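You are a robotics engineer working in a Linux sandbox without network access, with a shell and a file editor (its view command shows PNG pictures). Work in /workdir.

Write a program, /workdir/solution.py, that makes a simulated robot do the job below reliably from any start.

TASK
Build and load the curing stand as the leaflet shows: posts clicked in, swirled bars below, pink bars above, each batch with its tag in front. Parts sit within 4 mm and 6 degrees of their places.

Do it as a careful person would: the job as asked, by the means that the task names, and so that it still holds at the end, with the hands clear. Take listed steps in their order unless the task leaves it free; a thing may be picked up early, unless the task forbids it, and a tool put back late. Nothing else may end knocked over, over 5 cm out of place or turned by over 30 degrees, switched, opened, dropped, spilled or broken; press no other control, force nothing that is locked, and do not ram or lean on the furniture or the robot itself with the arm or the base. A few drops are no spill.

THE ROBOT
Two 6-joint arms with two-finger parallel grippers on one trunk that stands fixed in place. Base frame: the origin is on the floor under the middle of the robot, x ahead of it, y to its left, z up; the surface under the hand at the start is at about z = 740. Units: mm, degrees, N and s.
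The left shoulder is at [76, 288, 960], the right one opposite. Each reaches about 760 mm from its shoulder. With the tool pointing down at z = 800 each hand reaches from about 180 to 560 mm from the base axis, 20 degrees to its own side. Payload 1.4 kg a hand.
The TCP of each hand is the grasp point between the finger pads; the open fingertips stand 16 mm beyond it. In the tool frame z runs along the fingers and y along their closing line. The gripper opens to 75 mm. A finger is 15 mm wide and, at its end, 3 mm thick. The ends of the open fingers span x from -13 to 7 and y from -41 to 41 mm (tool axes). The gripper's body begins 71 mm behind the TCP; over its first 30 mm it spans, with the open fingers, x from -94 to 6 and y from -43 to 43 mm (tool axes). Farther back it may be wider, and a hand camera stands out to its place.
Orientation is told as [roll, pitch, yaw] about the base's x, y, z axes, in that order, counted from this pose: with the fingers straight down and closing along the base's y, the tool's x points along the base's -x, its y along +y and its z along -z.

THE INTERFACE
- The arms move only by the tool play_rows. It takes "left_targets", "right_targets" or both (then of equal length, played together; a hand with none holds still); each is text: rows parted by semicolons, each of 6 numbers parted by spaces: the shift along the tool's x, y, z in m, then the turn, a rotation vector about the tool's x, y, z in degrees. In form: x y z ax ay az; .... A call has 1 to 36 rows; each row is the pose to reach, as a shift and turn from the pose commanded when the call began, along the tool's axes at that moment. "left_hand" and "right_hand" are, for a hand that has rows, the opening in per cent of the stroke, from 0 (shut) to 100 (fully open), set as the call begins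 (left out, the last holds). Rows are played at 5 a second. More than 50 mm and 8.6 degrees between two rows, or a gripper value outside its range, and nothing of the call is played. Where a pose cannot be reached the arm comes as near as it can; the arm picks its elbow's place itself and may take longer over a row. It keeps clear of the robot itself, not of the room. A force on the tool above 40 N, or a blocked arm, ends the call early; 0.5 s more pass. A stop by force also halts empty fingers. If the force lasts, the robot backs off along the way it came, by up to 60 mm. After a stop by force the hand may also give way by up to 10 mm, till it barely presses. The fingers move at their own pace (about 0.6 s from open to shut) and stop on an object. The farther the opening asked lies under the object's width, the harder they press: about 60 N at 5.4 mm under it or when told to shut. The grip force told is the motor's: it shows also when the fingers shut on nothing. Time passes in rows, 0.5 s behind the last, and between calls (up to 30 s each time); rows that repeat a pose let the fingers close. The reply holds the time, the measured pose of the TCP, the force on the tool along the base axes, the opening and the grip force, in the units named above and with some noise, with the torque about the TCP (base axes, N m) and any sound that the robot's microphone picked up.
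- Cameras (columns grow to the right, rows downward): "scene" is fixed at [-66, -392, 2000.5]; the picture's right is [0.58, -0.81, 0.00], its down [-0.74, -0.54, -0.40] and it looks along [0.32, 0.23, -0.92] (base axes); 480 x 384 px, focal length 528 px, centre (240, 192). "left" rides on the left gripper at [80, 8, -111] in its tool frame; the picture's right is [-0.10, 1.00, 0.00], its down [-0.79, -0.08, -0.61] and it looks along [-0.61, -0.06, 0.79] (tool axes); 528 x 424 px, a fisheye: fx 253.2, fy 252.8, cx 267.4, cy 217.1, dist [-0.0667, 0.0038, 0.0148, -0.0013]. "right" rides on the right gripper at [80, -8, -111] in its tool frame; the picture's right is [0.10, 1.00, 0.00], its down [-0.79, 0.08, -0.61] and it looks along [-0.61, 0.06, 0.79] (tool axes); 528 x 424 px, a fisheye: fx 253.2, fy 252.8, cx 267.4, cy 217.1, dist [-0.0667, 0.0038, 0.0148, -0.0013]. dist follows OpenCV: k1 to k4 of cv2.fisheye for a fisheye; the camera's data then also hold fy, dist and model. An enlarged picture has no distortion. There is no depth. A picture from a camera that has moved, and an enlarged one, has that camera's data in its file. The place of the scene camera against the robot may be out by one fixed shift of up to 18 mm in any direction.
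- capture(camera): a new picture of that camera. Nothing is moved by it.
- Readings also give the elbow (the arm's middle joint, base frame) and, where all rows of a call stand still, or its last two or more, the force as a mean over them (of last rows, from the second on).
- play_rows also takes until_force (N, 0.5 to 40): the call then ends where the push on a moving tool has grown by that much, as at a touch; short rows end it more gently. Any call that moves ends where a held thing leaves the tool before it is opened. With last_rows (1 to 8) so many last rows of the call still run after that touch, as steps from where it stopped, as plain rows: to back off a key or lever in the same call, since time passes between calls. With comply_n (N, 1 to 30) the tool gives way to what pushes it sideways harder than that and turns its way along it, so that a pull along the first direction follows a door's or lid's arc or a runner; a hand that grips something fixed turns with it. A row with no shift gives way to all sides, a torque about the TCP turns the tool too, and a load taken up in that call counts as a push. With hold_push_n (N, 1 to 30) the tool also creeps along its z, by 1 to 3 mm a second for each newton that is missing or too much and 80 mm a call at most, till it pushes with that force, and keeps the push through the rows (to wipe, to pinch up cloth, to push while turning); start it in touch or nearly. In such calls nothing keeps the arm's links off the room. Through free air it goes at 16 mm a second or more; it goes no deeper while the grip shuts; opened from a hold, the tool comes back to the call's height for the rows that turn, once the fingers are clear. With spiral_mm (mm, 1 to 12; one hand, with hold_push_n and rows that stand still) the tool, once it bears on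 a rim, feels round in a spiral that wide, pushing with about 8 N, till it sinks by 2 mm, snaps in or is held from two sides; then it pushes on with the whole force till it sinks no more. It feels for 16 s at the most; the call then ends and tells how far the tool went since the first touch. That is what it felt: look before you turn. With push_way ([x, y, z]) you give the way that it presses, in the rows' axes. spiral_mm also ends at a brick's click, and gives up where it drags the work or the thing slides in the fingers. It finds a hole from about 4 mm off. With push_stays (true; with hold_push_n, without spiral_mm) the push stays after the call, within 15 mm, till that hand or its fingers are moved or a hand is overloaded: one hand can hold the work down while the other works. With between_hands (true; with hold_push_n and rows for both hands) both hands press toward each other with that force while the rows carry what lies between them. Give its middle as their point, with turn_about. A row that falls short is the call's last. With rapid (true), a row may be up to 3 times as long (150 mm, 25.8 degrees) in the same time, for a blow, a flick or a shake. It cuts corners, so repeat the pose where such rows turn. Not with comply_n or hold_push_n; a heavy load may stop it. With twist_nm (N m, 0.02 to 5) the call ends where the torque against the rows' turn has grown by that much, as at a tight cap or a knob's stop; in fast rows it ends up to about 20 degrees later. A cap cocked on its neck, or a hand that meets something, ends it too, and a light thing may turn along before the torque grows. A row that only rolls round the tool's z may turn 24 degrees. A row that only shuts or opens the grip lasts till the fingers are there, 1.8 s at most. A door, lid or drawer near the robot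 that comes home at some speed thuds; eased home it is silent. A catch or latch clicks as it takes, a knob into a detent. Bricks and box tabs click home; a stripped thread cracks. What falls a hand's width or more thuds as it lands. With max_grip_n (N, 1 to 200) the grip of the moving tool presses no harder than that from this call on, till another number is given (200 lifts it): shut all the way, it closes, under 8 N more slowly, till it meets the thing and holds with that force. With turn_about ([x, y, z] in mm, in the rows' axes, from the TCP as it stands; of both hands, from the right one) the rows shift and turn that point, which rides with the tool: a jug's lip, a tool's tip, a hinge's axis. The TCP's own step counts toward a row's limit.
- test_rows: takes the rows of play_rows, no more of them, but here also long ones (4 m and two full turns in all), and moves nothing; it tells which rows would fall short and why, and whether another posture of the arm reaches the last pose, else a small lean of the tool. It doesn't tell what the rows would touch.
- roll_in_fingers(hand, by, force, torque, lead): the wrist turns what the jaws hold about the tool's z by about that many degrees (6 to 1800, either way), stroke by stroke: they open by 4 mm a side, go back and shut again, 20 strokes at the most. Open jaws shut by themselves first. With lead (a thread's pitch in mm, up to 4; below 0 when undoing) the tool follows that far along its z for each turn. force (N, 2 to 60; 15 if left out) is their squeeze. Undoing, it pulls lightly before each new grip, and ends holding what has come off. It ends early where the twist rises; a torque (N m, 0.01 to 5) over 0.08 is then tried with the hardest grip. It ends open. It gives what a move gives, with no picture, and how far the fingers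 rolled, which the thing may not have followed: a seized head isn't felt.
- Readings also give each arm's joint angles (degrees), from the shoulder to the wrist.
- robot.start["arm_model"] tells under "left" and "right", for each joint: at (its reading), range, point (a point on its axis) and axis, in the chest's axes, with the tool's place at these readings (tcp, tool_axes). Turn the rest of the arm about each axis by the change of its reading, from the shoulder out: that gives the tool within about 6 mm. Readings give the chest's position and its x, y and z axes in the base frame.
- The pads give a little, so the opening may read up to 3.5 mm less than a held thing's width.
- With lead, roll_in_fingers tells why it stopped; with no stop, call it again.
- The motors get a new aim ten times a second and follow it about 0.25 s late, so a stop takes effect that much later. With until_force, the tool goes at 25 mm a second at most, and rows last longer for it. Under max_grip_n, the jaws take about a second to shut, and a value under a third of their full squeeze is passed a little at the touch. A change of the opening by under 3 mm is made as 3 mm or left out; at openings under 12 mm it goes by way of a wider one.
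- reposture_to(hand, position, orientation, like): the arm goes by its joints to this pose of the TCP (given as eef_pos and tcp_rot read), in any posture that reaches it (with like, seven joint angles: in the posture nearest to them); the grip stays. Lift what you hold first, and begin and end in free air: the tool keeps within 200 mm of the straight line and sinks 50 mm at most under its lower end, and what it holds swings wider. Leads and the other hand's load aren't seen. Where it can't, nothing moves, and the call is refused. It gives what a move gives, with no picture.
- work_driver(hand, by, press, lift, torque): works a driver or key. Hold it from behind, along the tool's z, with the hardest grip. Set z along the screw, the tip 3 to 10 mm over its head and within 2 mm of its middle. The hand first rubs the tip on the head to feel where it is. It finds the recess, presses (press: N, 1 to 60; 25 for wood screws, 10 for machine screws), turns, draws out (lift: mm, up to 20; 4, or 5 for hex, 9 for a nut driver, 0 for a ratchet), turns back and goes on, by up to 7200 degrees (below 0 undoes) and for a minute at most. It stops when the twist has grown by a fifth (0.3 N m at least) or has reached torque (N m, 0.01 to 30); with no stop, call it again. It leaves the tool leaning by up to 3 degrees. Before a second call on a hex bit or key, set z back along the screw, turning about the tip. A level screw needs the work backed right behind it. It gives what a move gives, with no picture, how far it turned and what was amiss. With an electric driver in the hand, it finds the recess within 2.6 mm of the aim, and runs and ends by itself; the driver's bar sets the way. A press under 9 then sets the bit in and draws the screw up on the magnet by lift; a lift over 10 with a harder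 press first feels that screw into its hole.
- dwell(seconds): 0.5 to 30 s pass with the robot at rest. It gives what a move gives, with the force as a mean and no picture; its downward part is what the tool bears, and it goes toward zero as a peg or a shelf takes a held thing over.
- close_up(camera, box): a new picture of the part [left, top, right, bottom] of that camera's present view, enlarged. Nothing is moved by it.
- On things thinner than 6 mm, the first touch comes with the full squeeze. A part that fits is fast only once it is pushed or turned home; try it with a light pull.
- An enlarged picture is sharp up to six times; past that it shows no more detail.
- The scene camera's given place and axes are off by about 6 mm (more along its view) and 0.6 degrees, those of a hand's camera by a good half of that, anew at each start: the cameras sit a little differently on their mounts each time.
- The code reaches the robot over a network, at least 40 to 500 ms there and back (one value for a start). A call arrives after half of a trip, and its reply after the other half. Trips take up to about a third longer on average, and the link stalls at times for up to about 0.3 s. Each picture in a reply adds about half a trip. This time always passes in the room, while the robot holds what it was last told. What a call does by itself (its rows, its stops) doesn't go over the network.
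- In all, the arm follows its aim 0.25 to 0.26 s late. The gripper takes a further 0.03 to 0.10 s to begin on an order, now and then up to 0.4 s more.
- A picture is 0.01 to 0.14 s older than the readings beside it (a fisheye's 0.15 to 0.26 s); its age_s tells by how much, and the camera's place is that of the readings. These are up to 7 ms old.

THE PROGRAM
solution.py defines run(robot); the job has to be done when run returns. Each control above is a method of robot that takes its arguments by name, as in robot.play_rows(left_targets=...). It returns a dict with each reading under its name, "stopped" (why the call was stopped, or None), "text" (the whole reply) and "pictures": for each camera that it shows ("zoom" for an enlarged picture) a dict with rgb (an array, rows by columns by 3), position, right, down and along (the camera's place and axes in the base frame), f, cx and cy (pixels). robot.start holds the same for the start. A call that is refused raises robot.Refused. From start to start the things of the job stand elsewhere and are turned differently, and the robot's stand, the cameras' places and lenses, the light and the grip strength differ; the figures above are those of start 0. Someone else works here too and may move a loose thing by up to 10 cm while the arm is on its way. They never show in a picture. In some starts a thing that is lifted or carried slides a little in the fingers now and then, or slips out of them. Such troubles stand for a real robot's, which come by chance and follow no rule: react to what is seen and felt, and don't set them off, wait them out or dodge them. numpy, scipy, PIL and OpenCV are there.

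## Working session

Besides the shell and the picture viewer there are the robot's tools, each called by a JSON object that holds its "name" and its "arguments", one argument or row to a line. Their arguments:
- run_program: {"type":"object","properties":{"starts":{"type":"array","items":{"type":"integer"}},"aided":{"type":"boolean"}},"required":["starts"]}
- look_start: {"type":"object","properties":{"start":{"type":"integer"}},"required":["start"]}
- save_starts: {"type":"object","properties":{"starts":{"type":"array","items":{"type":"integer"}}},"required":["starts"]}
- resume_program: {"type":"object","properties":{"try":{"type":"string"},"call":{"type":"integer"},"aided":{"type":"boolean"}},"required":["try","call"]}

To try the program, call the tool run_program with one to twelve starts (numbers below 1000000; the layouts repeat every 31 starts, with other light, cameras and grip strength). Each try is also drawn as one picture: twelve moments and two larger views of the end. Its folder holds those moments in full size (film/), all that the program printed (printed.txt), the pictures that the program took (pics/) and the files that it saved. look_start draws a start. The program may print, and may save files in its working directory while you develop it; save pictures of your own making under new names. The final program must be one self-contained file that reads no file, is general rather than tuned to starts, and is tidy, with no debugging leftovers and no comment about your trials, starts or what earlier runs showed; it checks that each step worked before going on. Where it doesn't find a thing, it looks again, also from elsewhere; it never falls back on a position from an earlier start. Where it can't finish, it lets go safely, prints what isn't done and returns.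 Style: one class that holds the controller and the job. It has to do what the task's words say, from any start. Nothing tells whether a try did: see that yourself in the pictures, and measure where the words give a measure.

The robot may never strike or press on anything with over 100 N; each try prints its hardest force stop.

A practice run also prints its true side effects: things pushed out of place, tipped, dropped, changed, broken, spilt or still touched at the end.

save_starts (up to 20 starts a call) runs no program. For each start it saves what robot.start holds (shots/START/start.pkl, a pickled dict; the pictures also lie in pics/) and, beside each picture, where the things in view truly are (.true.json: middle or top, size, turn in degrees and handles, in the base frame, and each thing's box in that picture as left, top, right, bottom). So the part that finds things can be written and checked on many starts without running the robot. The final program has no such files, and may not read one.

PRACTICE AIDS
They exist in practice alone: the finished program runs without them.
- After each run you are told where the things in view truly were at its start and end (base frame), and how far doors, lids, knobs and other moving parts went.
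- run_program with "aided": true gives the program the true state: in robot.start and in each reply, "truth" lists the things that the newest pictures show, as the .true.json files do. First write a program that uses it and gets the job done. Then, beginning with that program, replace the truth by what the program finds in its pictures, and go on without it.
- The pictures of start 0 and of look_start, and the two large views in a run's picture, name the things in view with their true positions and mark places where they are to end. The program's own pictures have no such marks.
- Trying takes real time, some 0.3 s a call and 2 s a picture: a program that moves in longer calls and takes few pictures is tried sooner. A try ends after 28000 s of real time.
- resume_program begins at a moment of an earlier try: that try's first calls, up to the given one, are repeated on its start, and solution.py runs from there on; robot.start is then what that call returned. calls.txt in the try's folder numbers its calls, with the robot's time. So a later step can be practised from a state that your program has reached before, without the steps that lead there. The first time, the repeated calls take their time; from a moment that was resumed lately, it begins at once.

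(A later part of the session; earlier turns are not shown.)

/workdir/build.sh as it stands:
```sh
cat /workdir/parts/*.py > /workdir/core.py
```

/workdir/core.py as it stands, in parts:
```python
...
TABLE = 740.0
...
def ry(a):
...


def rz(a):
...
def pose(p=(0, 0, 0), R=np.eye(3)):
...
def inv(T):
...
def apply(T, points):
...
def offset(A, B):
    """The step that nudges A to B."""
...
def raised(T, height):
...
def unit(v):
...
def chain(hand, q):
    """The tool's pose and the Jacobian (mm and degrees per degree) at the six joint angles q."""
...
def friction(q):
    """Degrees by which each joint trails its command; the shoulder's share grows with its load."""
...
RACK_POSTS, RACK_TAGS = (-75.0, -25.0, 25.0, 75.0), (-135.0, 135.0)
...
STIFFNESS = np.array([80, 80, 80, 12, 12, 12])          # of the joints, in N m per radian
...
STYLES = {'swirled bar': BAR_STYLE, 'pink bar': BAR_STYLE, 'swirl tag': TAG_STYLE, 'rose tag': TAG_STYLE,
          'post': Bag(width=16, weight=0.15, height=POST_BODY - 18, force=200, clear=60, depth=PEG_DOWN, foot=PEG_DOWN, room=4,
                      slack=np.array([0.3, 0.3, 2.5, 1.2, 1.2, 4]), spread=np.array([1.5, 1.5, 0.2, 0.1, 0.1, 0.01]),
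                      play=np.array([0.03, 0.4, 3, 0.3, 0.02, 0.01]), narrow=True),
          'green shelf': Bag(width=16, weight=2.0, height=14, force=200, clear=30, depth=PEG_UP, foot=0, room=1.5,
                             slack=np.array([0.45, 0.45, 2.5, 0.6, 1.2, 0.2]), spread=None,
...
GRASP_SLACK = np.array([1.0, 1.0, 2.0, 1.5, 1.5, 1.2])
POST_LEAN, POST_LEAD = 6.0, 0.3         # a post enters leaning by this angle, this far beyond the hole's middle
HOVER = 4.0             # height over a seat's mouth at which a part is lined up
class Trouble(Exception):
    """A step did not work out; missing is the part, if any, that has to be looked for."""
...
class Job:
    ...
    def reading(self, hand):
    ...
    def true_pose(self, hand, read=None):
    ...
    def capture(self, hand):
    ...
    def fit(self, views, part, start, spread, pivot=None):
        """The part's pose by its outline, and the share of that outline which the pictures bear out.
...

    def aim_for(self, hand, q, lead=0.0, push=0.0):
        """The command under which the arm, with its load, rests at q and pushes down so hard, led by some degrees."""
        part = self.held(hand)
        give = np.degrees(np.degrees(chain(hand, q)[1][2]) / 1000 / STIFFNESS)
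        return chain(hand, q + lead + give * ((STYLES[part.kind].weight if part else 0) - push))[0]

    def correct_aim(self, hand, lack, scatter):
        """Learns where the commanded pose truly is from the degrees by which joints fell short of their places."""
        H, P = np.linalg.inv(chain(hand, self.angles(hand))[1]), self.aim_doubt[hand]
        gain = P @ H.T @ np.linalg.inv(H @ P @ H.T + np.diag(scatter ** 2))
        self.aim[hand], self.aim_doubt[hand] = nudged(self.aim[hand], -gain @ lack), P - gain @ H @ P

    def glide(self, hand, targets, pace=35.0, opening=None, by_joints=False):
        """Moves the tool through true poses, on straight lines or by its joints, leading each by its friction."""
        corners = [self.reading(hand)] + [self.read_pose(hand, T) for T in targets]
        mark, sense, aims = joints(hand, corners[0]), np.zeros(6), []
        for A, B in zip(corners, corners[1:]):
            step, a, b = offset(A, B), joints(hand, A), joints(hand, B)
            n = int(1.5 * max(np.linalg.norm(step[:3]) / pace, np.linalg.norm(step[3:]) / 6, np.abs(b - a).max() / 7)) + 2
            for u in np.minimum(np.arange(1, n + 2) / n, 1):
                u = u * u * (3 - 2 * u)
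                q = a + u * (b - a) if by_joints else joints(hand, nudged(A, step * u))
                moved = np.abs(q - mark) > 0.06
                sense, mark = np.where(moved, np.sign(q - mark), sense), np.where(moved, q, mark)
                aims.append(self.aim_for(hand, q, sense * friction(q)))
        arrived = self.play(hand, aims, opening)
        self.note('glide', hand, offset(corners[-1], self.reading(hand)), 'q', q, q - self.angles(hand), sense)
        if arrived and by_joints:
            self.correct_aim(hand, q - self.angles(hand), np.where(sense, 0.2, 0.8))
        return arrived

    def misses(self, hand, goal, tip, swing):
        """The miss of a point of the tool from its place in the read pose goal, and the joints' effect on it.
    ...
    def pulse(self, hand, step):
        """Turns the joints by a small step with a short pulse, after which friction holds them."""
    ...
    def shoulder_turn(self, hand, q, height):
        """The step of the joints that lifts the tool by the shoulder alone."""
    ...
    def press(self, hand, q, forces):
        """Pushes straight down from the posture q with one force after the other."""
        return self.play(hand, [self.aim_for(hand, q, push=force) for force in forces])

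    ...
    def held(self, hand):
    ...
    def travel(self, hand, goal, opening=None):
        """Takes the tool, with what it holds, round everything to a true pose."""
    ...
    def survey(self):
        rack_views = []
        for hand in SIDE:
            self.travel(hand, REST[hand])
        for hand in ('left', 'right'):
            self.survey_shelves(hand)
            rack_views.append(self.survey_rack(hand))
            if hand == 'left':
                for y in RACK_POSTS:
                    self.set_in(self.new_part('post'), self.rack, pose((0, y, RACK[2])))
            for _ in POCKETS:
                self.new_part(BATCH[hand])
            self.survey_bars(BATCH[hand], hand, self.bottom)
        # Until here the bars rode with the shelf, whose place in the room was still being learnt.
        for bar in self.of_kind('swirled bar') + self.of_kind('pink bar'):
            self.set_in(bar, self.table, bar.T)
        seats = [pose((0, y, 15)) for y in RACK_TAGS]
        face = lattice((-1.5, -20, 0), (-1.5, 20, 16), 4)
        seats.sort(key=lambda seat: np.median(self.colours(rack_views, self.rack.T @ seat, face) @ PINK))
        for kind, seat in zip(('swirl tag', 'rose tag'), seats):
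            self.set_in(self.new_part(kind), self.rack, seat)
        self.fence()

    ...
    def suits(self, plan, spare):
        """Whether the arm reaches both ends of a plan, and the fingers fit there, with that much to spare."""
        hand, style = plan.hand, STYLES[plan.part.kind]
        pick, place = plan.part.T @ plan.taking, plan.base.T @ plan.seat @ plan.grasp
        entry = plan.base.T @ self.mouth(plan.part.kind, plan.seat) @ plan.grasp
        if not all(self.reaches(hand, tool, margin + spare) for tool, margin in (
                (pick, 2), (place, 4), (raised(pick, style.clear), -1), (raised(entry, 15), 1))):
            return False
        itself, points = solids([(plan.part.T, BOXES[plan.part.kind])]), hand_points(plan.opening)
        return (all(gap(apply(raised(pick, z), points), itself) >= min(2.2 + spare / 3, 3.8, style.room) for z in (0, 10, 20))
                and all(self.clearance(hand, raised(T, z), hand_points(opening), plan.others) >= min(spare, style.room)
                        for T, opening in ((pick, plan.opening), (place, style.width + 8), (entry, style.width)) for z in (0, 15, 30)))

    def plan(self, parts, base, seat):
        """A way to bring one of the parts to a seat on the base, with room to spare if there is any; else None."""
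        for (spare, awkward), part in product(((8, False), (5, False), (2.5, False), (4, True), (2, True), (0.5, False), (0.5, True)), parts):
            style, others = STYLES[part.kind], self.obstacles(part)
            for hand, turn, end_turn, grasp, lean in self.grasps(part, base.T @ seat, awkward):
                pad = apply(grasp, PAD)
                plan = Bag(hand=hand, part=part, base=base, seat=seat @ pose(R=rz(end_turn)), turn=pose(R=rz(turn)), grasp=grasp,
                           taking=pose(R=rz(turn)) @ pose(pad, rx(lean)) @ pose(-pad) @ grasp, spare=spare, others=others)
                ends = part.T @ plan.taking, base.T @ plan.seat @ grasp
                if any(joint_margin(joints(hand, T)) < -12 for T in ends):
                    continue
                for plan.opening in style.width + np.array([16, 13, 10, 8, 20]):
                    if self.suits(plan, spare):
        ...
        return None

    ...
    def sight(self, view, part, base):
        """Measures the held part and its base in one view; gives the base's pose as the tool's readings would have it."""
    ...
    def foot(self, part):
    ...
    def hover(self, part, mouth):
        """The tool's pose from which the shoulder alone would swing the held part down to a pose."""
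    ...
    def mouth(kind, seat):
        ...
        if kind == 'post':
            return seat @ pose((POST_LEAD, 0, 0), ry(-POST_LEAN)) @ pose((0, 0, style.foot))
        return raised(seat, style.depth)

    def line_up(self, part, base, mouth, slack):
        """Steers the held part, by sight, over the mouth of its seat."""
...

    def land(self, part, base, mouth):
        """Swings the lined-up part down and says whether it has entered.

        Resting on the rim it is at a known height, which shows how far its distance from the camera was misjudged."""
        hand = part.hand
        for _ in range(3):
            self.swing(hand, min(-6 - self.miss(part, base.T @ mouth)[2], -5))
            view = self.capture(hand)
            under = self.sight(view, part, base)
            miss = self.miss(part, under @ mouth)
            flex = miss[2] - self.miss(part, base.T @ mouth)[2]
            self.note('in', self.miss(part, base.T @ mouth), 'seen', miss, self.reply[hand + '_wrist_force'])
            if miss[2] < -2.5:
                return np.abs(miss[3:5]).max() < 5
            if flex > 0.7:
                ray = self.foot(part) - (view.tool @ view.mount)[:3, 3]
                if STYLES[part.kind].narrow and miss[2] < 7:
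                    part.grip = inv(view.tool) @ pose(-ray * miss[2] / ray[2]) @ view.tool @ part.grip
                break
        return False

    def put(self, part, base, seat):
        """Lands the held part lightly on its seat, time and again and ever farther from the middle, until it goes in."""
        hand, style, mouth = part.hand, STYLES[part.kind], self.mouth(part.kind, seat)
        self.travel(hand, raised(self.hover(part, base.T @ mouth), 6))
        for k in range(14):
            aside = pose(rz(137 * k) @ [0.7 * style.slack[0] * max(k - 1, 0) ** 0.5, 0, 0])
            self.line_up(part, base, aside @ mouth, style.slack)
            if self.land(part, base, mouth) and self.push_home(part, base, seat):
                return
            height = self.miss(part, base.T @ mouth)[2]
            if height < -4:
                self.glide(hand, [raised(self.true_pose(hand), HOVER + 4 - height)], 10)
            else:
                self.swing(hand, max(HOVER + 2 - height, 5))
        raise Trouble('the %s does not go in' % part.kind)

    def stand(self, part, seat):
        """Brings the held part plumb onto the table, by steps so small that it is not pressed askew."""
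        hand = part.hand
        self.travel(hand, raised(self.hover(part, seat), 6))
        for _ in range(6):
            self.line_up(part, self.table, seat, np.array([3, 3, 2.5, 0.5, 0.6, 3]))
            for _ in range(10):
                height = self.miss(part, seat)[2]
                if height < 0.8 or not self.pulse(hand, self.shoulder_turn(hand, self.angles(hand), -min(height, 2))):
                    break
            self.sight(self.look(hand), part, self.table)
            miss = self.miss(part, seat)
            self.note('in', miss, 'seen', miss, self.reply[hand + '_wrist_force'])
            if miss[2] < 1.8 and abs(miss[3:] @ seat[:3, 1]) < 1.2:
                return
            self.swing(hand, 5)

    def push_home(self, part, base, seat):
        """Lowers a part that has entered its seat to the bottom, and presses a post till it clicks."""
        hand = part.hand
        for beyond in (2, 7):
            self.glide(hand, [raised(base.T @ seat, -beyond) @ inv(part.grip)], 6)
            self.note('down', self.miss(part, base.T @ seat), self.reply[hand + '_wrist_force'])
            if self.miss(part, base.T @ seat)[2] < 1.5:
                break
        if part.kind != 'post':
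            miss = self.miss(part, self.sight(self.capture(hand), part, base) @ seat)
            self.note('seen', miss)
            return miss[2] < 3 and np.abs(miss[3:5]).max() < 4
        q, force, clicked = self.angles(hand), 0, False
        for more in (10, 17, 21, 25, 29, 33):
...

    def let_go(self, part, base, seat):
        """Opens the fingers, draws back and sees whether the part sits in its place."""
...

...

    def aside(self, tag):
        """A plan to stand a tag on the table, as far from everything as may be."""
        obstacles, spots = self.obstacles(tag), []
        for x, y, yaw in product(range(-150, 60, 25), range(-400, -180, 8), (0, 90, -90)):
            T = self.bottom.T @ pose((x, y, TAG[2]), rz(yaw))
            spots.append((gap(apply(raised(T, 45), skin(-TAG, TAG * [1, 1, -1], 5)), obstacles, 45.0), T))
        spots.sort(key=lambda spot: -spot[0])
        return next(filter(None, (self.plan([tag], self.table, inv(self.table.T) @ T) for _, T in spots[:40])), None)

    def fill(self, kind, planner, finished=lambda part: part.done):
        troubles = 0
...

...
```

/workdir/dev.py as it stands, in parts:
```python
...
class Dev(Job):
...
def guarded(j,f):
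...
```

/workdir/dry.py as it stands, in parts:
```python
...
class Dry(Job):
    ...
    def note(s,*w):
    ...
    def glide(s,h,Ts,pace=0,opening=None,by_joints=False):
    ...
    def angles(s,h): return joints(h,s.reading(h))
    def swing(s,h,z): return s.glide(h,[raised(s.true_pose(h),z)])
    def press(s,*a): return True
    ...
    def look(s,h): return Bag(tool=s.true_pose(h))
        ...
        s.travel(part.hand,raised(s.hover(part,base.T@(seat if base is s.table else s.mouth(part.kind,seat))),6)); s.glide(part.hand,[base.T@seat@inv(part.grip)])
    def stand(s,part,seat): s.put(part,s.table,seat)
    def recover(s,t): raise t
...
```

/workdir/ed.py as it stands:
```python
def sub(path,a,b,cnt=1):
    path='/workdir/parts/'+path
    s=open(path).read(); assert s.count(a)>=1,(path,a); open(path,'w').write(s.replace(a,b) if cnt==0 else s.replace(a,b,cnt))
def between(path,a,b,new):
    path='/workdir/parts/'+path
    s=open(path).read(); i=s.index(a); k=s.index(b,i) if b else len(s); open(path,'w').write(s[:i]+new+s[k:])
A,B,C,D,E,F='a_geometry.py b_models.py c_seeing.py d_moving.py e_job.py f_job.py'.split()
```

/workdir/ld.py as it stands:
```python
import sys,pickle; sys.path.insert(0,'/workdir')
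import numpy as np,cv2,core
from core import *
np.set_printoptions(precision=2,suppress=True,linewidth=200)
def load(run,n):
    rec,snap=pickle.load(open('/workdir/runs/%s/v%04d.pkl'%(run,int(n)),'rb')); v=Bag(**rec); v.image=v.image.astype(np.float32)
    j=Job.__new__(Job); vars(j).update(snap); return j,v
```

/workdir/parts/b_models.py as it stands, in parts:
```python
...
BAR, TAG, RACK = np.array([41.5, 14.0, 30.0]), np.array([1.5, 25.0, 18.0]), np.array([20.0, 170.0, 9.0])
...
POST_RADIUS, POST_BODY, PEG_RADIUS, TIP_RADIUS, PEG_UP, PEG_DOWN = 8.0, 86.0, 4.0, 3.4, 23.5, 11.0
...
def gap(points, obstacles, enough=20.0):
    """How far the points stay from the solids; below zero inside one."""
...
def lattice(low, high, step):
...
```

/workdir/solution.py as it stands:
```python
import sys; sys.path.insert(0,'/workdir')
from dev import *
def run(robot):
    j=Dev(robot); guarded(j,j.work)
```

```bash
cd /workdir && cat > t9.py <<'E'
from ld import *
for run in ('031_start32','031_start33','031_start37','031_start38'):
    L=[l.split() for l in open('runs/%s/log.txt'%run)]
    for w in L:
        if w[2:4]==['follow','post']:
            n=int(w[0]); j,v=load(run,n); out=[]
            for part in j.parts:
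                if part.kind=='post' and part.base is j.rack:
                    T0=j.rack.T@pose((0,min(RACK_POSTS,key=lambda y:abs(y-part.seat[1,3])),9))
                    T,s=j.fit([v],part,T0,(1.5,1.5,2,.3,.3,.01)); out.append('%s%s %.2f'%('*' if part.number==int(w[4]) else '',(inv(T0)@T)[:3,3].round(1),s))
            print(run[-2:],n,' '.join(out))
E
python3 t9.py
```

```text
32 530 [ 0.3 -1.3 -0.9] 0.93 [ 0.1 -0.8 -1.1] 0.82 [-0.2 -0.7  0.4] 0.85 *[ 0.3 -1.1 -1.7] 0.93
32 532 [-0.2 -0.6 -1.3] 0.89 [-0.1 -0.6 -0.9] 0.84 [ 0.6 -1.4 -1.3] 0.82 *[-0.  -1.  -1.6] 0.93
33 491 [-0.1 -1.  -2.1] 0.97 [-0.1 -1.  -1.9] 0.87 [-0.2 -1.1 -1.7] 0.88 *[-0.4 -1.  -1.9] 0.90
33 616 *[ 0.8  0.5 -2.5] 0.92 [ 0.1  0.4 -1.1] 0.96 [ 0.1  0.5 -1.8] 0.79
33 762 [ 0.1 -1.  -1.2] 0.88 *[ 0.  -1.  -1.5] 0.88
37 467 [-0.1 -1.  -2.3] 0.95 [-0.6 -0.3 -3.5] 0.83 [-0.7 -0.6  1.2] 0.75 *[-0.5 -1.1 -1.9] 0.84
38 287 [-0.1 -1.  -2. ] 0.97 [ 0.1 -1.1 -1.6] 0.84 [-0.2 -0.8 -2.2] 0.89 *[ 0.5 -1.2 -2.1] 0.88
38 328 *[ 0.5  0.5 -2.5] 0.81 [ 0.   0.6 -2. ] 0.85 [-0.4  0.2 -0.9] 0.68
38 417 [ 0.2  0.8 -1.7] 0.82 *[ 0.1  1.  -1.9] 0.76
38 417 [ 0.2  0.8 -1.7] 0.82 *[ 0.1  1.  -1.9] 0.76
38 930 *[ 0.3  0.4 -1.2] 0.80
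```

```bash
cd /workdir && cat > /tmp/e2.py <<'E'
import sys; sys.path.insert(0,'/workdir')
from ed import *
sub(C,"""slack=np.array([0.3, 0.3, 2.5, 1.2, 1.2, 4]), spread=np.array([1.5, 1.5, 0.2, 0.1, 0.1, 0.01]),
                      play=np.array([0.03, 0.4, 3, 0.3, 0.02, 0.01]), narrow=True),""","""slack=np.array([0.6, 0.5, 2.5, 1.5, 1.5, 4]), spread=np.array([1.5, 1.5, 0.2, 0.1, 0.1, 0.01]),
                      play=np.array([0.03, 0.4, 3, 0.3, 0.25, 0.01]), narrow=True),""")
sub(C,"POST_LEAN, POST_LEAD = 6.0, 0.3         # a post enters leaning by this angle, this far beyond the hole's middle","POST_LEAN, POST_SHORT = 15.0, 1.2       # a post lands leaning ahead by this angle, this far short of the hole's middle")
sub(E,"self.rack, pose((0, y, RACK[2])))","self.rack, pose((0, y, RACK[2] - 2)))")
between(D,"    def aim_for(","    def correct_aim",'''    def aim_for(self, hand, q, lead=0.0, push=(0, 0, 0)):
        """The command, led by some degrees, under which the arm rests at q and pushes so with the foot of its load."""
        part, (T, J), torque = self.held(hand), chain(hand, q), 0
        if part:
            style = STYLES[part.kind]
            arm = T[:3, :3] @ apply(part.grip, (0, 0, -style.foot))
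            torque = (np.degrees(J[:3].T) @ np.add(push, (0, 0, style.weight)) + J[3:].T @ np.cross(arm, push)) / 1000
        return chain(hand, q + lead + np.degrees(torque / STIFFNESS))[0]

''')
sub(D,"def glide(self, hand, targets, pace=35.0, opening=None, by_joints=False):","def glide(self, hand, targets, pace=35.0, opening=None, by_joints=False, push=(0, 0, 0)):")
sub(D,"aims.append(self.aim_for(hand, q, sense * friction(q)))","aims.append(self.aim_for(hand, q, sense * friction(q), push))")
sub(D,"self.aim_for(hand, q, push=force) for force in forces","self.aim_for(hand, q, push=(0, 0, -force)) for force in forces")
sub(F,"seat @ pose((POST_LEAD, 0, 0), ry(-POST_LEAN)) @","seat @ pose((-POST_SHORT, 0, 0), ry(POST_LEAN)) @")
sub(F,"(pick, 2), (place, 4), (raised","(pick, 2), (place, 4), (entry, 3), (raised")
between(F,"    def land(","    def stand(",'''    def land(self, part, base, mouth):
        """Swings the lined-up part down and says whether it has entered.

        Resting on the rim it is at a known height, which shows how far its distance from the camera was misjudged."""
        hand = part.hand
        for _ in range(3):
            self.swing(hand, min(-6 - self.miss(part, base.T @ mouth)[2], -5))
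            view = self.capture(hand)
            under = self.sight(view, part, base)
            miss = self.miss(part, under @ mouth)
            flex = miss[2] - self.miss(part, base.T @ mouth)[2]
            self.note('in', self.miss(part, base.T @ mouth), 'seen', miss, self.reply[hand + '_wrist_force'])
            if miss[2] < -2.5:
                return np.abs(miss[3:5]).max() < 5
            if flex > (0.8 if STYLES[part.kind].narrow else 1.6):
                ray = self.foot(part) - (view.tool @ view.mount)[:3, 3]
                if STYLES[part.kind].narrow and miss[2] < 7:
                    part.grip = inv(view.tool) @ pose(-ray * miss[2] / ray[2]) @ view.tool @ part.grip
                break
        return False

    def feel_in(self, post, place):
        """Lands the leaning post, slides it on till its peg catches in the hole and rights it; says whether it has sunk in."""
        hand = post.hand
        self.dbg('hover', post, place)
        for _ in range(3):
            height = self.foot(post)[2] - place[2, 3]
            if height < 0.3:
                break
            self.swing(hand, -4 - height)
        self.dbg('landed', post, place)
        q, start = self.angles(hand), self.foot(post)
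        way = unit(place[:3, 0] @ self.misses(hand, self.reading(hand), apply(post.grip, (0, 0, -PEG_DOWN)), False)[1][:3, 3:5])
        for force in (1.0, 2.0, 3.0):
            leads = [friction(q) * np.r_[0, 1, 0, way + 1.2 * rock * way[::-1] * [1, -1], 0] for rock in (0, 1, 1, -1, -1, 1, 1, -1, -1, 0)]
            self.play(hand, [self.aim_for(hand, q, lead, force * place[:3, 0] - [0, 0, 3]) for lead in leads])
            self.dbg('slid', post, place)
            if (self.foot(post) - start) @ place[:3, 0] > 5:
                break
        upright = pose(self.foot(post) + [0, 0, PEG_DOWN - 3], place[:3, :3])
        self.glide(hand, [upright @ inv(post.grip)], 2.5, push=0.7 * place[:3, 0] - [0, 0, 5])
        self.dbg('upright', post, place)
        miss = self.miss(post, self.sight(self.capture(hand), post, self.bottom) @ inv(self.bottom.T) @ place)
        self.note('in', self.miss(post, place), 'seen', miss, self.reply[hand + '_wrist_force'])
        return miss[2] < PEG_DOWN - 3.5 and np.linalg.norm(miss[:2]) < 3

    def dbg(self, name, post, place):
        read = apply(inv(place), self.foot(post))
        under = self.sight(self.capture(post.hand), post, self.bottom) @ inv(self.bottom.T) @ place
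        self.note('dbg', name, 'read', read, 'seen', apply(inv(under), self.foot(post)), offset(np.eye(4), inv(under) @ self.true_pose(post.hand) @ post.grip)[3:5], self.reply[post.hand + '_wrist_force'] @ place[:3, :3])

    def click_home(self, post, place):
        """Presses a post that stands in its hole, ever harder, till it clicks."""
        hand = post.hand
        self.glide(hand, [place @ inv(post.grip)], 6)
        self.note('down', self.miss(post, place), self.reply[hand + '_wrist_force'])
        q, force = self.angles(hand), 0
        for more in (10, 17, 21, 25, 29, 33):
            pressed = self.press(hand, q, np.r_[np.linspace(force, more, 4)[1:], more, more])
            force, clicked = more, 'snap' in self.reply['text']
            self.note('press', force, self.miss(post, place), self.reply[hand + '_wrist_force'], clicked)
            if clicked or not pressed:
                break
        if pressed:
            self.press(hand, self.angles(hand), np.linspace(force, 0, 6)[1:])
        return clicked

    def put(self, part, base, seat):
        """Lands the held part lightly on its seat, time and again and ever farther from the middle, until it goes in."""
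        hand, style, mouth = part.hand, STYLES[part.kind], self.mouth(part.kind, seat)
        self.travel(hand, raised(self.hover(part, base.T @ mouth), 6))
        for k in range(14):
            aside = pose(rz(137 * k) @ [0.7 * style.slack[0] * max(k - 1, 0) ** 0.5, 0, 0])
            self.line_up(part, base, aside @ mouth, style.slack)
            if part.kind == 'post':
                if self.feel_in(part, base.T @ seat) and self.click_home(part, base.T @ seat):
                    return
            elif self.land(part, base, mouth) and self.lower(part, base, seat):
                return
            height = self.miss(part, base.T @ mouth)[2]
            if height < -4 or part.kind == 'post':
                self.glide(hand, [raised(self.true_pose(hand), HOVER + 4 - height)], 10)
            else:
                self.swing(hand, max(HOVER + 2 - height, 5))
        raise Trouble('the %s does not go in' % part.kind)

''')
between(F,"    def stand(","    def let_go(",'''    def stand(self, part, seat):
        """Holds the part plumb and just clear of the table, since it would spring over if let go under a push."""
        hand = part.hand
        self.travel(hand, raised(self.hover(part, seat), 6))
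        for _ in range(8):
            self.line_up(part, self.table, seat, np.array([3, 3, 2.5, 0.6, 0.6, 3]))
            for _ in range(5):
                height = self.miss(part, seat)[2]
                if height < 2.2 or not self.pulse(hand, self.shoulder_turn(hand, self.angles(hand), 1.5 - min(height, 3.5))):
                    break
            self.sight(self.look(hand), part, self.table)
            miss = self.miss(part, seat)
            self.note('in', miss, 'seen', miss, self.reply[hand + '_wrist_force'])
            if 0.4 < miss[2] < 3 and abs(miss[3:] @ seat[:3, 1]) < 1.2:
                return
            self.swing(hand, 4)

    def lower(self, part, base, seat):
        """Lowers a part that has entered its seat and says whether it has reached the bottom."""
        hand = part.hand
        for beyond in (2, 7):
            self.glide(hand, [raised(base.T @ seat, -beyond) @ inv(part.grip)], 6)
            self.note('down', self.miss(part, base.T @ seat), self.reply[hand + '_wrist_force'])
            if self.miss(part, base.T @ seat)[2] < 1.5:
                break
        miss = self.miss(part, self.sight(self.capture(hand), part, base) @ seat)
        self.note('seen', miss)
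        return miss[2] < 3 and np.abs(miss[3:5]).max() < 4

''')
between(F,"    def aside(","    def fill(",'''    def aside(self, tag):
        """A plan to stand a tag beside the shelves, where the swirled bars have left the table free."""
        spots = [pose((x, self.green.T[1, 3] + y, TABLE + TAG[2]), rz(yaw))
                 for y, x, yaw in product((235, 215, 260), (260, 290, 235), (70, 0, 35))]
        return self.plan([tag], self.table, *spots)

''')
sub(F,'''    def plan(self, parts, base, seat):
        """A way to bring one of the parts to a seat on the base, with room to spare if there is any; else None."""
        for (spare, awkward), part in product(((8, False), (5, False), (2.5, False), (4, True), (2, True), (0.5, False), (0.5, True)), parts):''','''    def plan(self, parts, base, *seats):
        """A way to bring one of the parts to one of the seats on the base, with room to spare if there is any; else None."""
        demands = (8, False), (5, False), (2.5, False), (4, True), (2, True), (0.5, False), (0.5, True)
        for (spare, awkward), part, seat in product(demands, parts, seats):''')
E
python3 /tmp/e2.py && sh build.sh && cat dry.py dry.sh
```

```text
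"""kinematic dry run: no vision, perfect arm"""
from off import *
import sys
class Dry(Job):
    def __init__(s,lay,verbose=True):
        st=pickle.load(open('/workdir/shots/0/start.pkl','rb')); super().__init__(Bag(start=st)); s.log=[]; s.verbose=verbose
        for h in SIDE: setread(s,h,REST[h]); s.reply[h+'_grip_force']=0
        s.reply['text']='click'
        s.bottom.T,s.green.T,s.rack.T=lay['bottom'],lay['green'],lay['rack']
        for y in RACK_POSTS: s.set_in(s.new_part('post'),s.rack,pose((0,y,RACK[2])))
        for k,T in lay['bars']: s.set_in(s.new_part(k),s.table,T)
        for k,y in (('swirl tag',135),('rose tag',-135)): s.set_in(s.new_part(k),s.rack,pose((0,y,15)))
        s.fence()
    def note(s,*w):
        if w[0]=='plan': s.log.append('%s%d%s t%.0f%s%s%s'%(w[1][:2],w[2],w[3][0].upper(),w[8],' l%d'%w[10] if w[10] else '','@%d,%d,%d'%tuple(np.round(w[12])) if abs(w[12][:2]).max()>1 or w[1].endswith('bar') and w[12][2]>14 else '','!!' if w[-1]<2 else '!' if w[-1]<3 else '~' if w[-1]<8 else ''))
    def glide(s,h,Ts,pace=0,opening=None,by_joints=False):
        setread(s,h,Ts[-1],opening or s.opening(h)); return True
    def trim(s,h,T,*a,**k): s.glide(h,[T])
    def angles(s,h): return joints(h,s.reading(h))
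    def swing(s,h,z): return s.glide(h,[raised(s.true_pose(h),z)])
    def press(s,*a): return True
    def set_fingers(s,h,o,f=None): s.reply[h+'_opening']=o or STYLES[s.cur.kind].width
    def take(s,plan): s.cur=plan.part; super().take(plan)
    def look(s,h): return Bag(tool=s.true_pose(h))
    def follow(s,*a): return True
    def check_grip(s,*a): pass
    def fit(s,v,p,T,sp): return T,1
    def put(s,part,base,seat):
        s.travel(part.hand,raised(s.hover(part,base.T@(seat if base is s.table else s.mouth(part.kind,seat))),6)); s.glide(part.hand,[base.T@seat@inv(part.grip)])
    def stand(s,part,seat): s.put(part,s.table,seat)
    def recover(s,t): raise t
def layout(n,shift=(0,0)):
    t=all_truth(n); L={'bars':[]}; S=np.r_[shift,0]
    for x in t:
        T=pose(np.array(x['centre'])+S,rz(x['yaw']+90))
        if 'shelf' in x['name']: L['bottom' if 'bottom' in x['name'] else 'green']=T@pose((8.5,0,-8))
        elif 'bar' in x['name']: L['bars'].append(('swirled bar' if 'swirl' in x['name'] else 'pink bar',T@pose(R=rz(90))))
    tags=[x for x in t if 'tag' in x['name']]
    L['rack']=pose(np.mean([x['centre'] for x in tags],0)-[0,0,15]+S,rz(tags[0]['yaw']+90))
    return L
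if __name__=='__main__':
    for n in map(int,sys.argv[1:]):
        j=Dry(layout(n)); t=time.time()
        try: j.build(); r='OK'
        except Trouble as e: r='FAIL %s (%s)'%(e,[f.name for f in __import__('traceback').extract_tb(e.__traceback__)][2:])
        print(n,r,'%.0fs'%(time.time()-t),' | '.join(j.log),flush=True)
export OMP_NUM_THREADS=1 OPENBLAS_NUM_THREADS=1; (timeout 500 python3 dry.py 0 1 2 3 4 > /tmp/d1.txt 2>&1 &  timeout 500 python3 dry.py 5 6 7 8 9 > /tmp/d2.txt 2>&1; wait); cat /tmp/d1.txt /tmp/d2.txt | sed 's/ | / /g; s/ t/t/g; s/ l/l/g'
```

```bash
cd /workdir && sed -i 's/pose((0,y,RACK\[2\])))/pose((0,y,RACK[2]-2)))/' dry.py && sh dry.sh | sed -E 's/ (sw|pi)[0-9]+[LR]t-?[0-9]+ / /g; s/ (sw|pi)[0-9]+[LR]t-?[0-9]+ / /g'
```

```text
0 OK 6s sw13Rt10l14 sw17Lt20 sw19Lt20l-6 ro20Rt20l6 po6Lt29 po3Rt15 po5Rt22 po4Rt15 gr1Rt0 pi7Rt28l-7 pi11Rt10 ro20Rt20
1 OK 27s sw16Lt10 sw19Lt20l-6 ro20Rt30l3~ po6Lt29 po3Rt36 po5Lt29 po4Rt36 gr1Lt15 pi8Lt35l14 pi12Rt10l7 ro20Lt20
2 OK 8s sw13Rt28l14 sw17Lt10 sw19Lt20l-6 ro20Rt25l6 po6Lt22 po3Rt15 po5Lt29 po4Rt22 gr1Rt0@0,-48,14~ pi7Lt35l-14! pi11Rt10 ro20Lt20
3 OK 10s sw14Lt35~ sw18Lt28 sw19Lt25l-6 ro20Rt25l6 po6Lt36 po3Rt29 po5Lt36~ po4Rt36 gr1Rt15~ pi7Lt35l14~ pi11Rt20 ro20Lt20
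4 OK 36s sw13Lt10l14@0,0,22~ sw17Lt10 sw19Lt20l-6 ro20Lt30l3! po6Lt15 po3Rt29 po5Lt22 po4Lt29 gr1Lt0 pi7Lt10l-7 pi11Rt20 ro20Lt20
5 OK 10s sw13Rt20l21! sw17Lt10 sw19Lt20l-6 ro20Rt20l6 po6Lt29 po3Rt15 po5Lt36 po4Rt15 gr1Rt0 pi7Rt28l-7! pi11Rt10 pi12Rt0l7 ro20Rt20
6 OK 51s sw13Lt20l7 sw17Lt10 sw19Lt20l-6 ro20Rt40 po6Lt22 po3Rt36 po5Lt29 po4Rt36 gr1Lt0! pi7Rt35l14@-20,0,22! pi10Rt28~ ro20Lt20
7 OK 6s sw13Rt28l7 sw17Lt10 ro20Rt20l6 po6Lt29 po3Rt15 po5Lt36 po4Rt22 gr1Rt0 pi7Rt28l-7 pi8Rt20l7 pi12Rt10 ro20Rt20
8 OK 52s sw13Lt20l-14 sw17Lt10 sw19Lt20l-6 ro20Lt30l3!! po6Lt15 po3Rt29 po5Lt22 po4Rt36 gr1Lt0 pi7Lt28l-7 pi9Lt20l14 ro20Lt20
9 OK 19s sw16Rt35l-7 sw18Lt28l7 ro20Rt20l6 po6Lt43~ po3Rt22 po5Rt36 po4Rt29 gr1Rt10 pi10Rt10 pi12Rt20l-14 ro20Rt20
```

```bash
cd /workdir && cat > /tmp/e3.py <<'E'
import sys; sys.path.insert(0,'/workdir')
from ed import *
between(F,"    def aside(","    def fill(",'''    def aside(self, tag):
        """A plan to stand a tag on the table: where the swirled bars were, or else beyond the pink ones."""
        def spots(xs, ys, yaws):
            return [pose((x, self.bottom.T[1, 3] + y, TABLE + TAG[2]), rz(yaw)) for y, x, yaw in product(ys, xs, yaws)]

        obstacles, room = self.obstacles(tag), lattice((-30, -42, 0), (50, 42, 30), 10)
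        beyond = sorted(spots(range(280, 460, 20), range(-370, -330, 5), (0,)), key=lambda T: -gap(apply(T, room), obstacles, 40.0))
        return self.plan([tag], self.table, *spots((260, 300), (235, 260), (70, 0)), *beyond[:4])

''')
E
python3 /tmp/e3.py && sh build.sh && sh dry.sh | sed -E 's/ (sw|pi|po|gr)[0-9]+[LR][^ ]*//g'; cat > posts_only.py <<'E'
import sys; sys.path.insert(0,'/workdir')
from dev import *
def run(robot):
    j=Dev(robot)
    def work():
        j.survey()
        j.fill('post', j.next_post)
    guarded(j,work)
E
cp posts_only.py solution.py
```

```text
0 OK 8s ro20Rt20l6 ro20Rt20
1 OK 19s ro20Rt30l3~ ro20Lt20
2 OK 8s ro20Rt25l6 ro20Lt20
3 OK 11s ro20Rt25l6 ro20Lt20
4 OK 11s ro20Rt20l6 ro20Rt20
5 OK 12s ro20Rt20l6 ro20Rt20
6 OK 52s ro20Rt20l6 ro20Rt25
7 OK 6s ro20Rt20l6 ro20Rt20
8 OK 9s ro20Rt20l6 ro20Rt20
9 OK 18s ro20Rt20l6 ro20Rt20
```

{"name": "run_program", "arguments": {
  "starts": [31,32,33,37]
}}

```text
start 31: the program ran to its end; ended at 378 s after 241 calls; force stops 0; side effects: none; picture: runs/032_start31/film.png
truly, at the start (base frame, mm): bottom slatted shelf middle [408.0, -118.0, 748.0], turned -92.0 degrees; green-ended shelf middle [243.0, -127.0, 748.0], turned -93.0 degrees; swirled soap bar middle [209.0, 144.0, 770.0], turned -111.0 degrees; swirled soap bar middle [273.0, 133.0, 770.0], turned -90.0 degrees; swirled soap bar middle [337.0, 144.0, 770.0], turned -81.0 degrees; swirled soap bar middle [403.0, 133.0, 770.0], turned -92.0 degrees; swirled soap bar middle [458.0, 150.0, 770.0], turned -94.0 degrees; swirled soap bar middle [528.0, 144.0, 770.0], turned -86.0 degrees; batch tag middle [538.0, 32.0, 764.0], turned -94.0 degrees; rose clay soap bar middle [210.0, -376.0, 770.0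], turned -106.0 degrees; rose clay soap bar middle [267.0, -377.0, 770.0], turned -90.0 degrees; rose clay soap bar middle [330.0, -396.0, 770.0], turned -94.0 degrees; rose clay soap bar middle [389.0, -393.0, 770.0], turned -95.0 degrees; rose clay soap bar middle [450.0, -371.0, 770.0], turned -70.0 degrees; rose clay soap bar middle [523.0, -404.0, 770.0], turned -102.0 degrees; batch tag middle [520.0, -238.0, 764.0], turned -94.0 degrees
truly, at the end (base frame, mm): bottom slatted shelf middle [407.0, -116.0, 748.0], turned -92.0 degrees; green-ended shelf middle [243.0, -127.0, 748.0], turned -93.0 degrees; swirled soap bar middle [209.0, 144.0, 770.0], turned -111.0 degrees; swirled soap bar middle [273.0, 133.0, 770.0], turned -90.0 degrees; swirled soap bar middle [337.0, 144.0, 770.0], turned -81.0 degrees; swirled soap bar middle [403.0, 133.0, 770.0], turned -92.0 degrees; swirled soap bar middle [458.0, 150.0, 770.0], turned -94.0 degrees; swirled soap bar middle [528.0, 144.0, 770.0], turned -86.0 degrees; batch tag middle [538.0, 31.0, 764.0], turned -94.0 degrees; rose clay soap bar middle [210.0, -376.0, 770.0], turned -106.0 degrees; rose clay soap bar middle [267.0, -377.0, 770.0], turned -90.0 degrees; rose clay soap bar middle [330.0, -396.0, 770.0], turned -94.0 degrees; rose clay soap bar middle [389.0, -393.0, 770.0], turned -95.0 degrees; rose clay soap bar middle [450.0, -371.0, 770.0], turned -70.0 degrees; rose clay soap bar middle [523.0, -404.0, 770.0], turned -102.0 degrees; batch tag middle [519.0, -239.0, 764.0], turned -94.0 degrees

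start 32: the program ran to its end; ended at 371 s after 265 calls; force stops 0; side effects: none; picture: runs/032_start32/film.png
truly, at the start (base frame, mm): bottom slatted shelf middle [462.0, 35.0, 748.0], turned -91.0 degrees; green-ended shelf middle [298.0, 43.0, 748.0], turned -89.0 degrees; swirled soap bar middle [253.0, 281.0, 770.0], turned -87.0 degrees; swirled soap bar middle [304.0, 302.0, 770.0], turned -85.0 degrees; swirled soap bar middle [357.0, 305.0, 770.0], turned -94.0 degrees; swirled soap bar middle [441.0, 302.0, 770.0], turned -87.0 degrees; swirled soap bar middle [513.0, 286.0, 770.0], turned -93.0 degrees; swirled soap bar middle [576.0, 265.0, 770.0], turned -69.0 degrees; batch tag middle [580.0, 167.0, 764.0], turned -89.0 degrees; rose clay soap bar middle [253.0, -215.0, 770.0], turned -79.0 degrees; rose clay soap bar middle [320.0, -257.0, 770.0], turned -110.0 degrees; rose clay soap bar middle [379.0, -215.0, 770.0], turned -92.0 degrees; rose clay soap bar middle [435.0, -237.0, 770.0], turned -80.0 degrees; rose clay soap bar middle [511.0, -218.0, 770.0], turned -85.0 degrees; rose clay soap bar middle [585.0, -241.0, 770.0], turned -98.0 degrees; batch tag middle [585.0, -103.0, 764.0], turned -89.0 degrees
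truly, at the end (base frame, mm): bottom slatted shelf middle [459.0, 32.0, 748.0], turned -90.0 degrees; green-ended shelf middle [298.0, 43.0, 748.0], turned -89.0 degrees; swirled soap bar middle [253.0, 281.0, 770.0], turned -87.0 degrees; swirled soap bar middle [304.0, 302.0, 770.0], turned -85.0 degrees; swirled soap bar middle [357.0, 305.0, 770.0], turned -94.0 degrees; swirled soap bar middle [441.0, 302.0, 770.0], turned -87.0 degrees; swirled soap bar middle [513.0, 286.0, 770.0], turned -93.0 degrees; swirled soap bar middle [576.0, 265.0, 770.0], turned -69.0 degrees; batch tag middle [581.0, 168.0, 764.0], turned -89.0 degrees; rose clay soap bar middle [253.0, -215.0, 770.0], turned -79.0 degrees; rose clay soap bar middle [320.0, -257.0, 770.0], turned -110.0 degrees; rose clay soap bar middle [379.0, -215.0, 770.0], turned -92.0 degrees; rose clay soap bar middle [435.0, -237.0, 770.0], turned -80.0 degrees; rose clay soap bar middle [511.0, -218.0, 770.0], turned -85.0 degrees; rose clay soap bar middle [585.0, -241.0, 770.0], turned -98.0 degrees; batch tag middle [584.0, -102.0, 764.0], turned -89.0 degrees

start 33: the program ran to its end; ended at 360 s after 248 calls; force stops 0; side effects: none; picture: runs/032_start33/film.png
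truly, at the start (base frame, mm): bottom slatted shelf middle [415.0, -20.0, 748.0], turned -90.0 degrees; green-ended shelf middle [267.0, -7.0, 748.0], turned -90.0 degrees; swirled soap bar middle [199.0, 224.0, 770.0], turned -78.0 degrees; swirled soap bar middle [279.0, 245.0, 770.0], turned -85.0 degrees; swirled soap bar middle [339.0, 235.0, 770.0], turned -92.0 degrees; swirled soap bar middle [395.0, 262.0, 770.0], turned -81.0 degrees; swirled soap bar middle [450.0, 240.0, 770.0], turned -95.0 degrees; swirled soap bar middle [562.0, 241.0, 770.0], turned -77.0 degrees; batch tag middle [525.0, 100.0, 764.0], turned -87.0 degrees; rose clay soap bar middle [200.0, -275.0, 770.0], turned -95.0 degrees; rose clay soap bar middle [278.0, -255.0, 770.0], turned -85.0 degrees; rose clay soap bar middle [338.0, -300.0, 770.0], turned -92.0 degrees; rose clay soap bar middle [397.0, -304.0, 770.0], turned -86.0 degrees; rose clay soap bar middle [450.0, -297.0, 770.0], turned -87.0 degrees; rose clay soap bar middle [519.0, -273.0, 770.0], turned -93.0 degrees; batch tag middle [537.0, -170.0, 764.0], turned -87.0 degrees
truly, at the end (base frame, mm): bottom slatted shelf middle [416.0, -18.0, 748.0], turned -89.0 degrees; green-ended shelf middle [267.0, -7.0, 748.0], turned -90.0 degrees; swirled soap bar middle [199.0, 224.0, 770.0], turned -78.0 degrees; swirled soap bar middle [279.0, 245.0, 770.0], turned -85.0 degrees; swirled soap bar middle [339.0, 235.0, 770.0], turned -92.0 degrees; swirled soap bar middle [395.0, 262.0, 770.0], turned -81.0 degrees; swirled soap bar middle [450.0, 240.0, 770.0], turned -95.0 degrees; swirled soap bar middle [562.0, 241.0, 770.0], turned -77.0 degrees; batch tag middle [525.0, 101.0, 764.0], turned -88.0 degrees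; rose clay soap bar middle [200.0, -275.0, 770.0], turned -95.0 degrees; rose clay soap bar middle [278.0, -255.0, 770.0], turned -85.0 degrees; rose clay soap bar middle [338.0, -300.0, 770.0], turned -92.0 degrees; rose clay soap bar middle [397.0, -304.0, 770.0], turned -86.0 degrees; rose clay soap bar middle [450.0, -297.0, 770.0], turned -87.0 degrees; rose clay soap bar middle [519.0, -273.0, 770.0], turned -93.0 degrees; batch tag middle [537.0, -169.0, 764.0], turned -88.0 degrees

start 37: the program ran to its end; ended at 366 s after 232 calls; force stops 0; side effects: none; picture: runs/032_start37/film.png
truly, at the start (base frame, mm): bottom slatted shelf middle [444.0, 89.0, 748.0], turned -86.0 degrees; green-ended shelf middle [252.0, 69.0, 748.0], turned -95.0 degrees; swirled soap bar middle [214.0, 338.0, 770.0], turned -87.0 degrees; swirled soap bar middle [275.0, 323.0, 770.0], turned -74.0 degrees; swirled soap bar middle [334.0, 329.0, 770.0], turned -85.0 degrees; swirled soap bar middle [392.0, 320.0, 770.0], turned -89.0 degrees; swirled soap bar middle [456.0, 353.0, 770.0], turned -102.0 degrees; swirled soap bar middle [566.0, 311.0, 770.0], turned -98.0 degrees; batch tag middle [562.0, 180.0, 764.0], turned -89.0 degrees; rose clay soap bar middle [193.0, -220.0, 770.0], turned -76.0 degrees; rose clay soap bar middle [258.0, -175.0, 770.0], turned -93.0 degrees; rose clay soap bar middle [336.0, -174.0, 770.0], turned -85.0 degrees; rose clay soap bar middle [393.0, -205.0, 770.0], turned -91.0 degrees; rose clay soap bar middle [453.0, -186.0, 770.0], turned -107.0 degrees; rose clay soap bar middle [526.0, -187.0, 770.0], turned -87.0 degrees; batch tag middle [568.0, -90.0, 764.0], turned -89.0 degrees
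truly, at the end (base frame, mm): bottom slatted shelf middle [440.0, 87.0, 748.0], turned -86.0 degrees; green-ended shelf middle [252.0, 69.0, 748.0], turned -95.0 degrees; swirled soap bar middle [214.0, 338.0, 770.0], turned -87.0 degrees; swirled soap bar middle [275.0, 323.0, 770.0], turned -74.0 degrees; swirled soap bar middle [334.0, 329.0, 770.0], turned -85.0 degrees; swirled soap bar middle [392.0, 320.0, 770.0], turned -89.0 degrees; swirled soap bar middle [456.0, 353.0, 770.0], turned -102.0 degrees; swirled soap bar middle [566.0, 311.0, 770.0], turned -98.0 degrees; batch tag middle [562.0, 179.0, 764.0], turned -89.0 degrees; rose clay soap bar middle [193.0, -220.0, 770.0], turned -76.0 degrees; rose clay soap bar middle [258.0, -175.0, 770.0], turned -93.0 degrees; rose clay soap bar middle [336.0, -174.0, 770.0], turned -85.0 degrees; rose clay soap bar middle [393.0, -205.0, 770.0], turned -91.0 degrees; rose clay soap bar middle [453.0, -186.0, 770.0], turned -107.0 degrees; rose clay soap bar middle [526.0, -187.0, 770.0], turned -87.0 degrees; batch tag middle [568.0, -91.0, 764.0], turned -89.0 degrees
```

```bash
cd /workdir; K='post' python3 st.py runs/032_start3? | cut -c1-200; for r in 32 33; do grep -E ' dbg ' runs/032_start$r/log.txt | sed -e 's/\([ [-]\)0\.\([0-9]\)/\1.\2/g' | cut -d' ' -f1,4- | cut -c1-130 | head -25; done
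```

```text
runs/032_start31
 23 post6L t36 t102 L6 p29 | in 2.5,-1.5,-1 | dn 1 snap17 | res  
 91 post3R t15 t86 L7 p20 | in 2.2,0.2,-2 | dn -0 snap21 | res  
 153 post5R t22 t60 L4 p6 | in 0.3,2.2,-1 | dn 0 snap21 | res  
 193 post4R t15 t66 L5 p11 | in 2.1,0.7,-2 | dn 1 snap25 | res  
runs/032_start32
 23 post6L t22 t17 L1 p0 | in  | dn  | res  
 27 post6L t22 t73 L8 p24 | in 2.3,-0.2,-2 | dn 1 snap21 | res  
 94 post3R t29 t74 L6 p20 | in 2.2,0.9,-1 | dn 1 snap21 | res  
 154 post5L t29 t70 L5 p16 | in 1.7,-0.2,-0 | dn 1 snap21 | res  
 207 post4R t36 t11 L1 p0 | in  | dn  | res  
 210 post4R t36 t64 L5 p19 | in 1.3,0.6,-1 | dn 2 snap21 | res  
runs/032_start33
 23 post6L t22 t76 L6 p14 | in 2.0,-0.8,-1 | dn -1 snap21 | res  
 77 post3R t15 t61 L5 p8 | in 1.9,0.6,-1 | dn -1 snap21 | res  
 123 post5L t29 t69 L5 p15 | in 2.0,-0.8,-1 | dn 2 snap17 | res  
 174 post4R t22 t91 L8 p16 | in 2.9,1.3,-3 2.0,1.0,-2 | dn -1 snap21 | res  
runs/032_start37
 23 post6L t22 t75 L5 p10 | in 2.4,-0.3,-2 | dn 0 snap21 | res  
 71 post3R t36 t79 L6 p19 | in 2.6,1.5,-1 | dn 0 snap21 | res  
 129 post5L t29 t80 L5 p18 | in 1.7,0.2,-1 | dn -1 snap21 | res  
 184 post4R t36 t69 L5 p11 | in 1.9,1.3,-1 | dn 0 snap21 | res  
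71 hover read [-.43 .17 2.34] seen [-.32 .09 2.35] [-.12 14.7] [-1.96 .46 -1.90]
75 landed read [-1.32 -.32 -.67] seen [-1.10 .01 .59] [-.15 15.0] [-5.1 -.40 1.10]
78 slid read [.64 .18 -6.8] seen [1.02 .10 -5.4] [-.05 14.8] [-9.6 -.63 .80]
81 slid read [4.3 .53 -6.8] seen [1.13 .11 -5.6] [-.13 14.3] [-5.1 -.79 1.70]
84 upright read [2.50 1.27 -12.9] seen [2.23 .30 -12.6] [.06 .50] [8.5 -.35 2.50]
132 hover read [.27 -.02 2.95] seen [.38 -.03 2.86] [-.27 15.3] [-5.3 .17 -1.80]
135 landed read [-1.46 .00 -1.36] seen [-1.06 -.03 -.68] [-.25 15.7] [-3.4 .68 1.80]
138 slid read [-1.24 -.18 -1.80] seen [-.86 -.07 -.78] [-.24 15.8] [-13.1 .98 2.80]
141 slid read [6.0 -.15 -5.7] seen [1.27 .27 -4.8] [-.08 14.6] [-10.1 -.05 1.80]
144 upright read [4.5 -.61 -11.4] seen [2.35 -.05 -12.3] [-.16 .57] [7.2 -.22 1.80]
185 hover read [1.26 .86 4.3] seen [1.33 .75 4.0] [.55 14.2] [-1.52 -.15 -.80]
188 landed read [-1.63 .98 -1.13] seen [-1.08 .76 -.63] [.50 15.0] [-5.0 .27 2.70]
191 slid read [2.48 .98 -4.8] seen [1.21 -.01 -4.4] [.46 14.2] [-3.5 -.44 2.60]
194 slid read [4.0 .95 -4.8] seen [1.48 .01 -4.7] [.48 13.9] [-5.7 .57 3.00]
197 upright read [3.8 2.44 -11.1] seen [1.62 .35 -11.7] [.14 .25] [6.4 -1.32 .30]
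243 hover read [-.66 .01 1.92] seen [-.94 -.21 2.14] [.73 15.5] [2.24 .64 -.30]
246 landed read [-2.32 -.02 -1.29] seen [-2.22 -.13 -.10] [.76 15.9] [-4.4 .01 2.20]
249 slid read [1.25 -.28 -3.3] seen [1.41 -.06 -2.21] [.81 15.3] [-2.04 1.05 2.10]
252 slid read [7.2 -.48 -2.81] seen [2.17 .26 -2.30] [.88 14.1] [-2.37 .21 1.10]
255 upright read [2.14 -.01 -11.3] seen [1.45 -.00 -12.3] [.33 1.49] [7.4 -.00 -.40]
55 hover read [.45 -.22 3.9] seen [.52 -.45 3.8] [-.29 14.3] [1.08 .79 -.40]
58 landed read [-2.18 -.09 -1.23] seen [-1.52 -.44 -.48] [-.29 15.0] [-1.97 -.74 4.0]
61 slid read [-1.73 -.26 -1.68] seen [-1.46 -.42 -.51] [-.29 15.1] [-8.1 .79 3.9]
64 slid read [10.0 -.01 -6.2] seen [1.16 -.25 -5.4] [-.61 13.3] [.63 .05 3.7]
67 upright read [9.6 -.76 -12.0] seen [2.11 .14 -12.1] [.09 .13] [7.4 .91 2.60]
101 hover read [.86 .38 4.1] seen [.84 .18 4.0] [-.91 14.5] [1.68 .02 -1.80]
104 landed read [-2.39 .96 -2.06] seen [-1.58 .20 -1.04] [-.89 15.3] [-6.5 -.55 2.60]
107 slid read [-1.23 1.12 -2.82] seen [-1.32 .17 -1.10] [-.93 15.2] [-12.3 -.39 3.2]
110 slid read [10.6 .66 -6.6] seen [.98 .20 -5.3] [-.74 13.5] [-.73 .01 4.1]
113 upright read [10.0 -.42 -13.2] seen [1.96 -.05 -12.4] [-.29 .42] [8.6 .56 3.5]
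153 hover read [-.75 -.08 2.28] seen [-.75 -.27 1.82] [-.54 15.1] [1.25 -.00 -.70]
156 landed read [-2.77 -.54 -.99] seen [-2.12 -.23 -.75] [-.50 15.4] [-4.1 -.27 2.30]
159 slid read [-2.24 -.64 -1.09] seen [-2.01 -.20 -.79] [-.51 15.4] [-5.7 -.15 3.1]
162 slid read [6.8 -.02 -4.5] seen [1.87 -.12 -4.8] [-.52 13.8] [-5.5 -.01 1.10]
165 upright read [3.6 -.41 -11.6] seen [2.11 .25 -12.5] [-.03 .58] [6.6 -.04 -.20]
195 hover read [1.66 .05 4.8] seen [1.84 -.38 3.8] [.13 14.4] [-3.1 1.04 -.60]
198 landed read [-2.56 .61 -2.14] seen [-1.77 -.13 -3.3] [.29 15.4] [-6.7 .22 1.30]
201 slid read [-1.97 1.04 -2.60] seen [-1.60 -.05 -3.2] [.32 15.4] [-7.5 -.34 4.6]
204 slid read [8.9 -.32 -6.6] seen [2.58 .70 -7.8] [.28 13.9] [-6.5 -.40 .30]
207 upright read [9.7 -.82 -12.9] seen [3.1 .10 -13.5] [.13 .41] [7.2 .90 1.10]
229 hover read [2.50 .17 5.2] seen [1.54 -.14 5.3] [-.32 14.6] [.04 .63 -.60]
232 landed read [-1.50 .41 -1.61] seen [-1.85 .18 -1.53] [-.19 15.5] [-2.53 -.36 1.60]
235 slid read [3.8 .57 -5.9] seen [2.34 .47 -5.5] [-.18 14.7] [-2.67 .35 2.10]
238 upright read [1.82 .26 -14.6] seen [2.13 .14 -12.9] [.09 1.10] [7.0 1.54 -.40]
```

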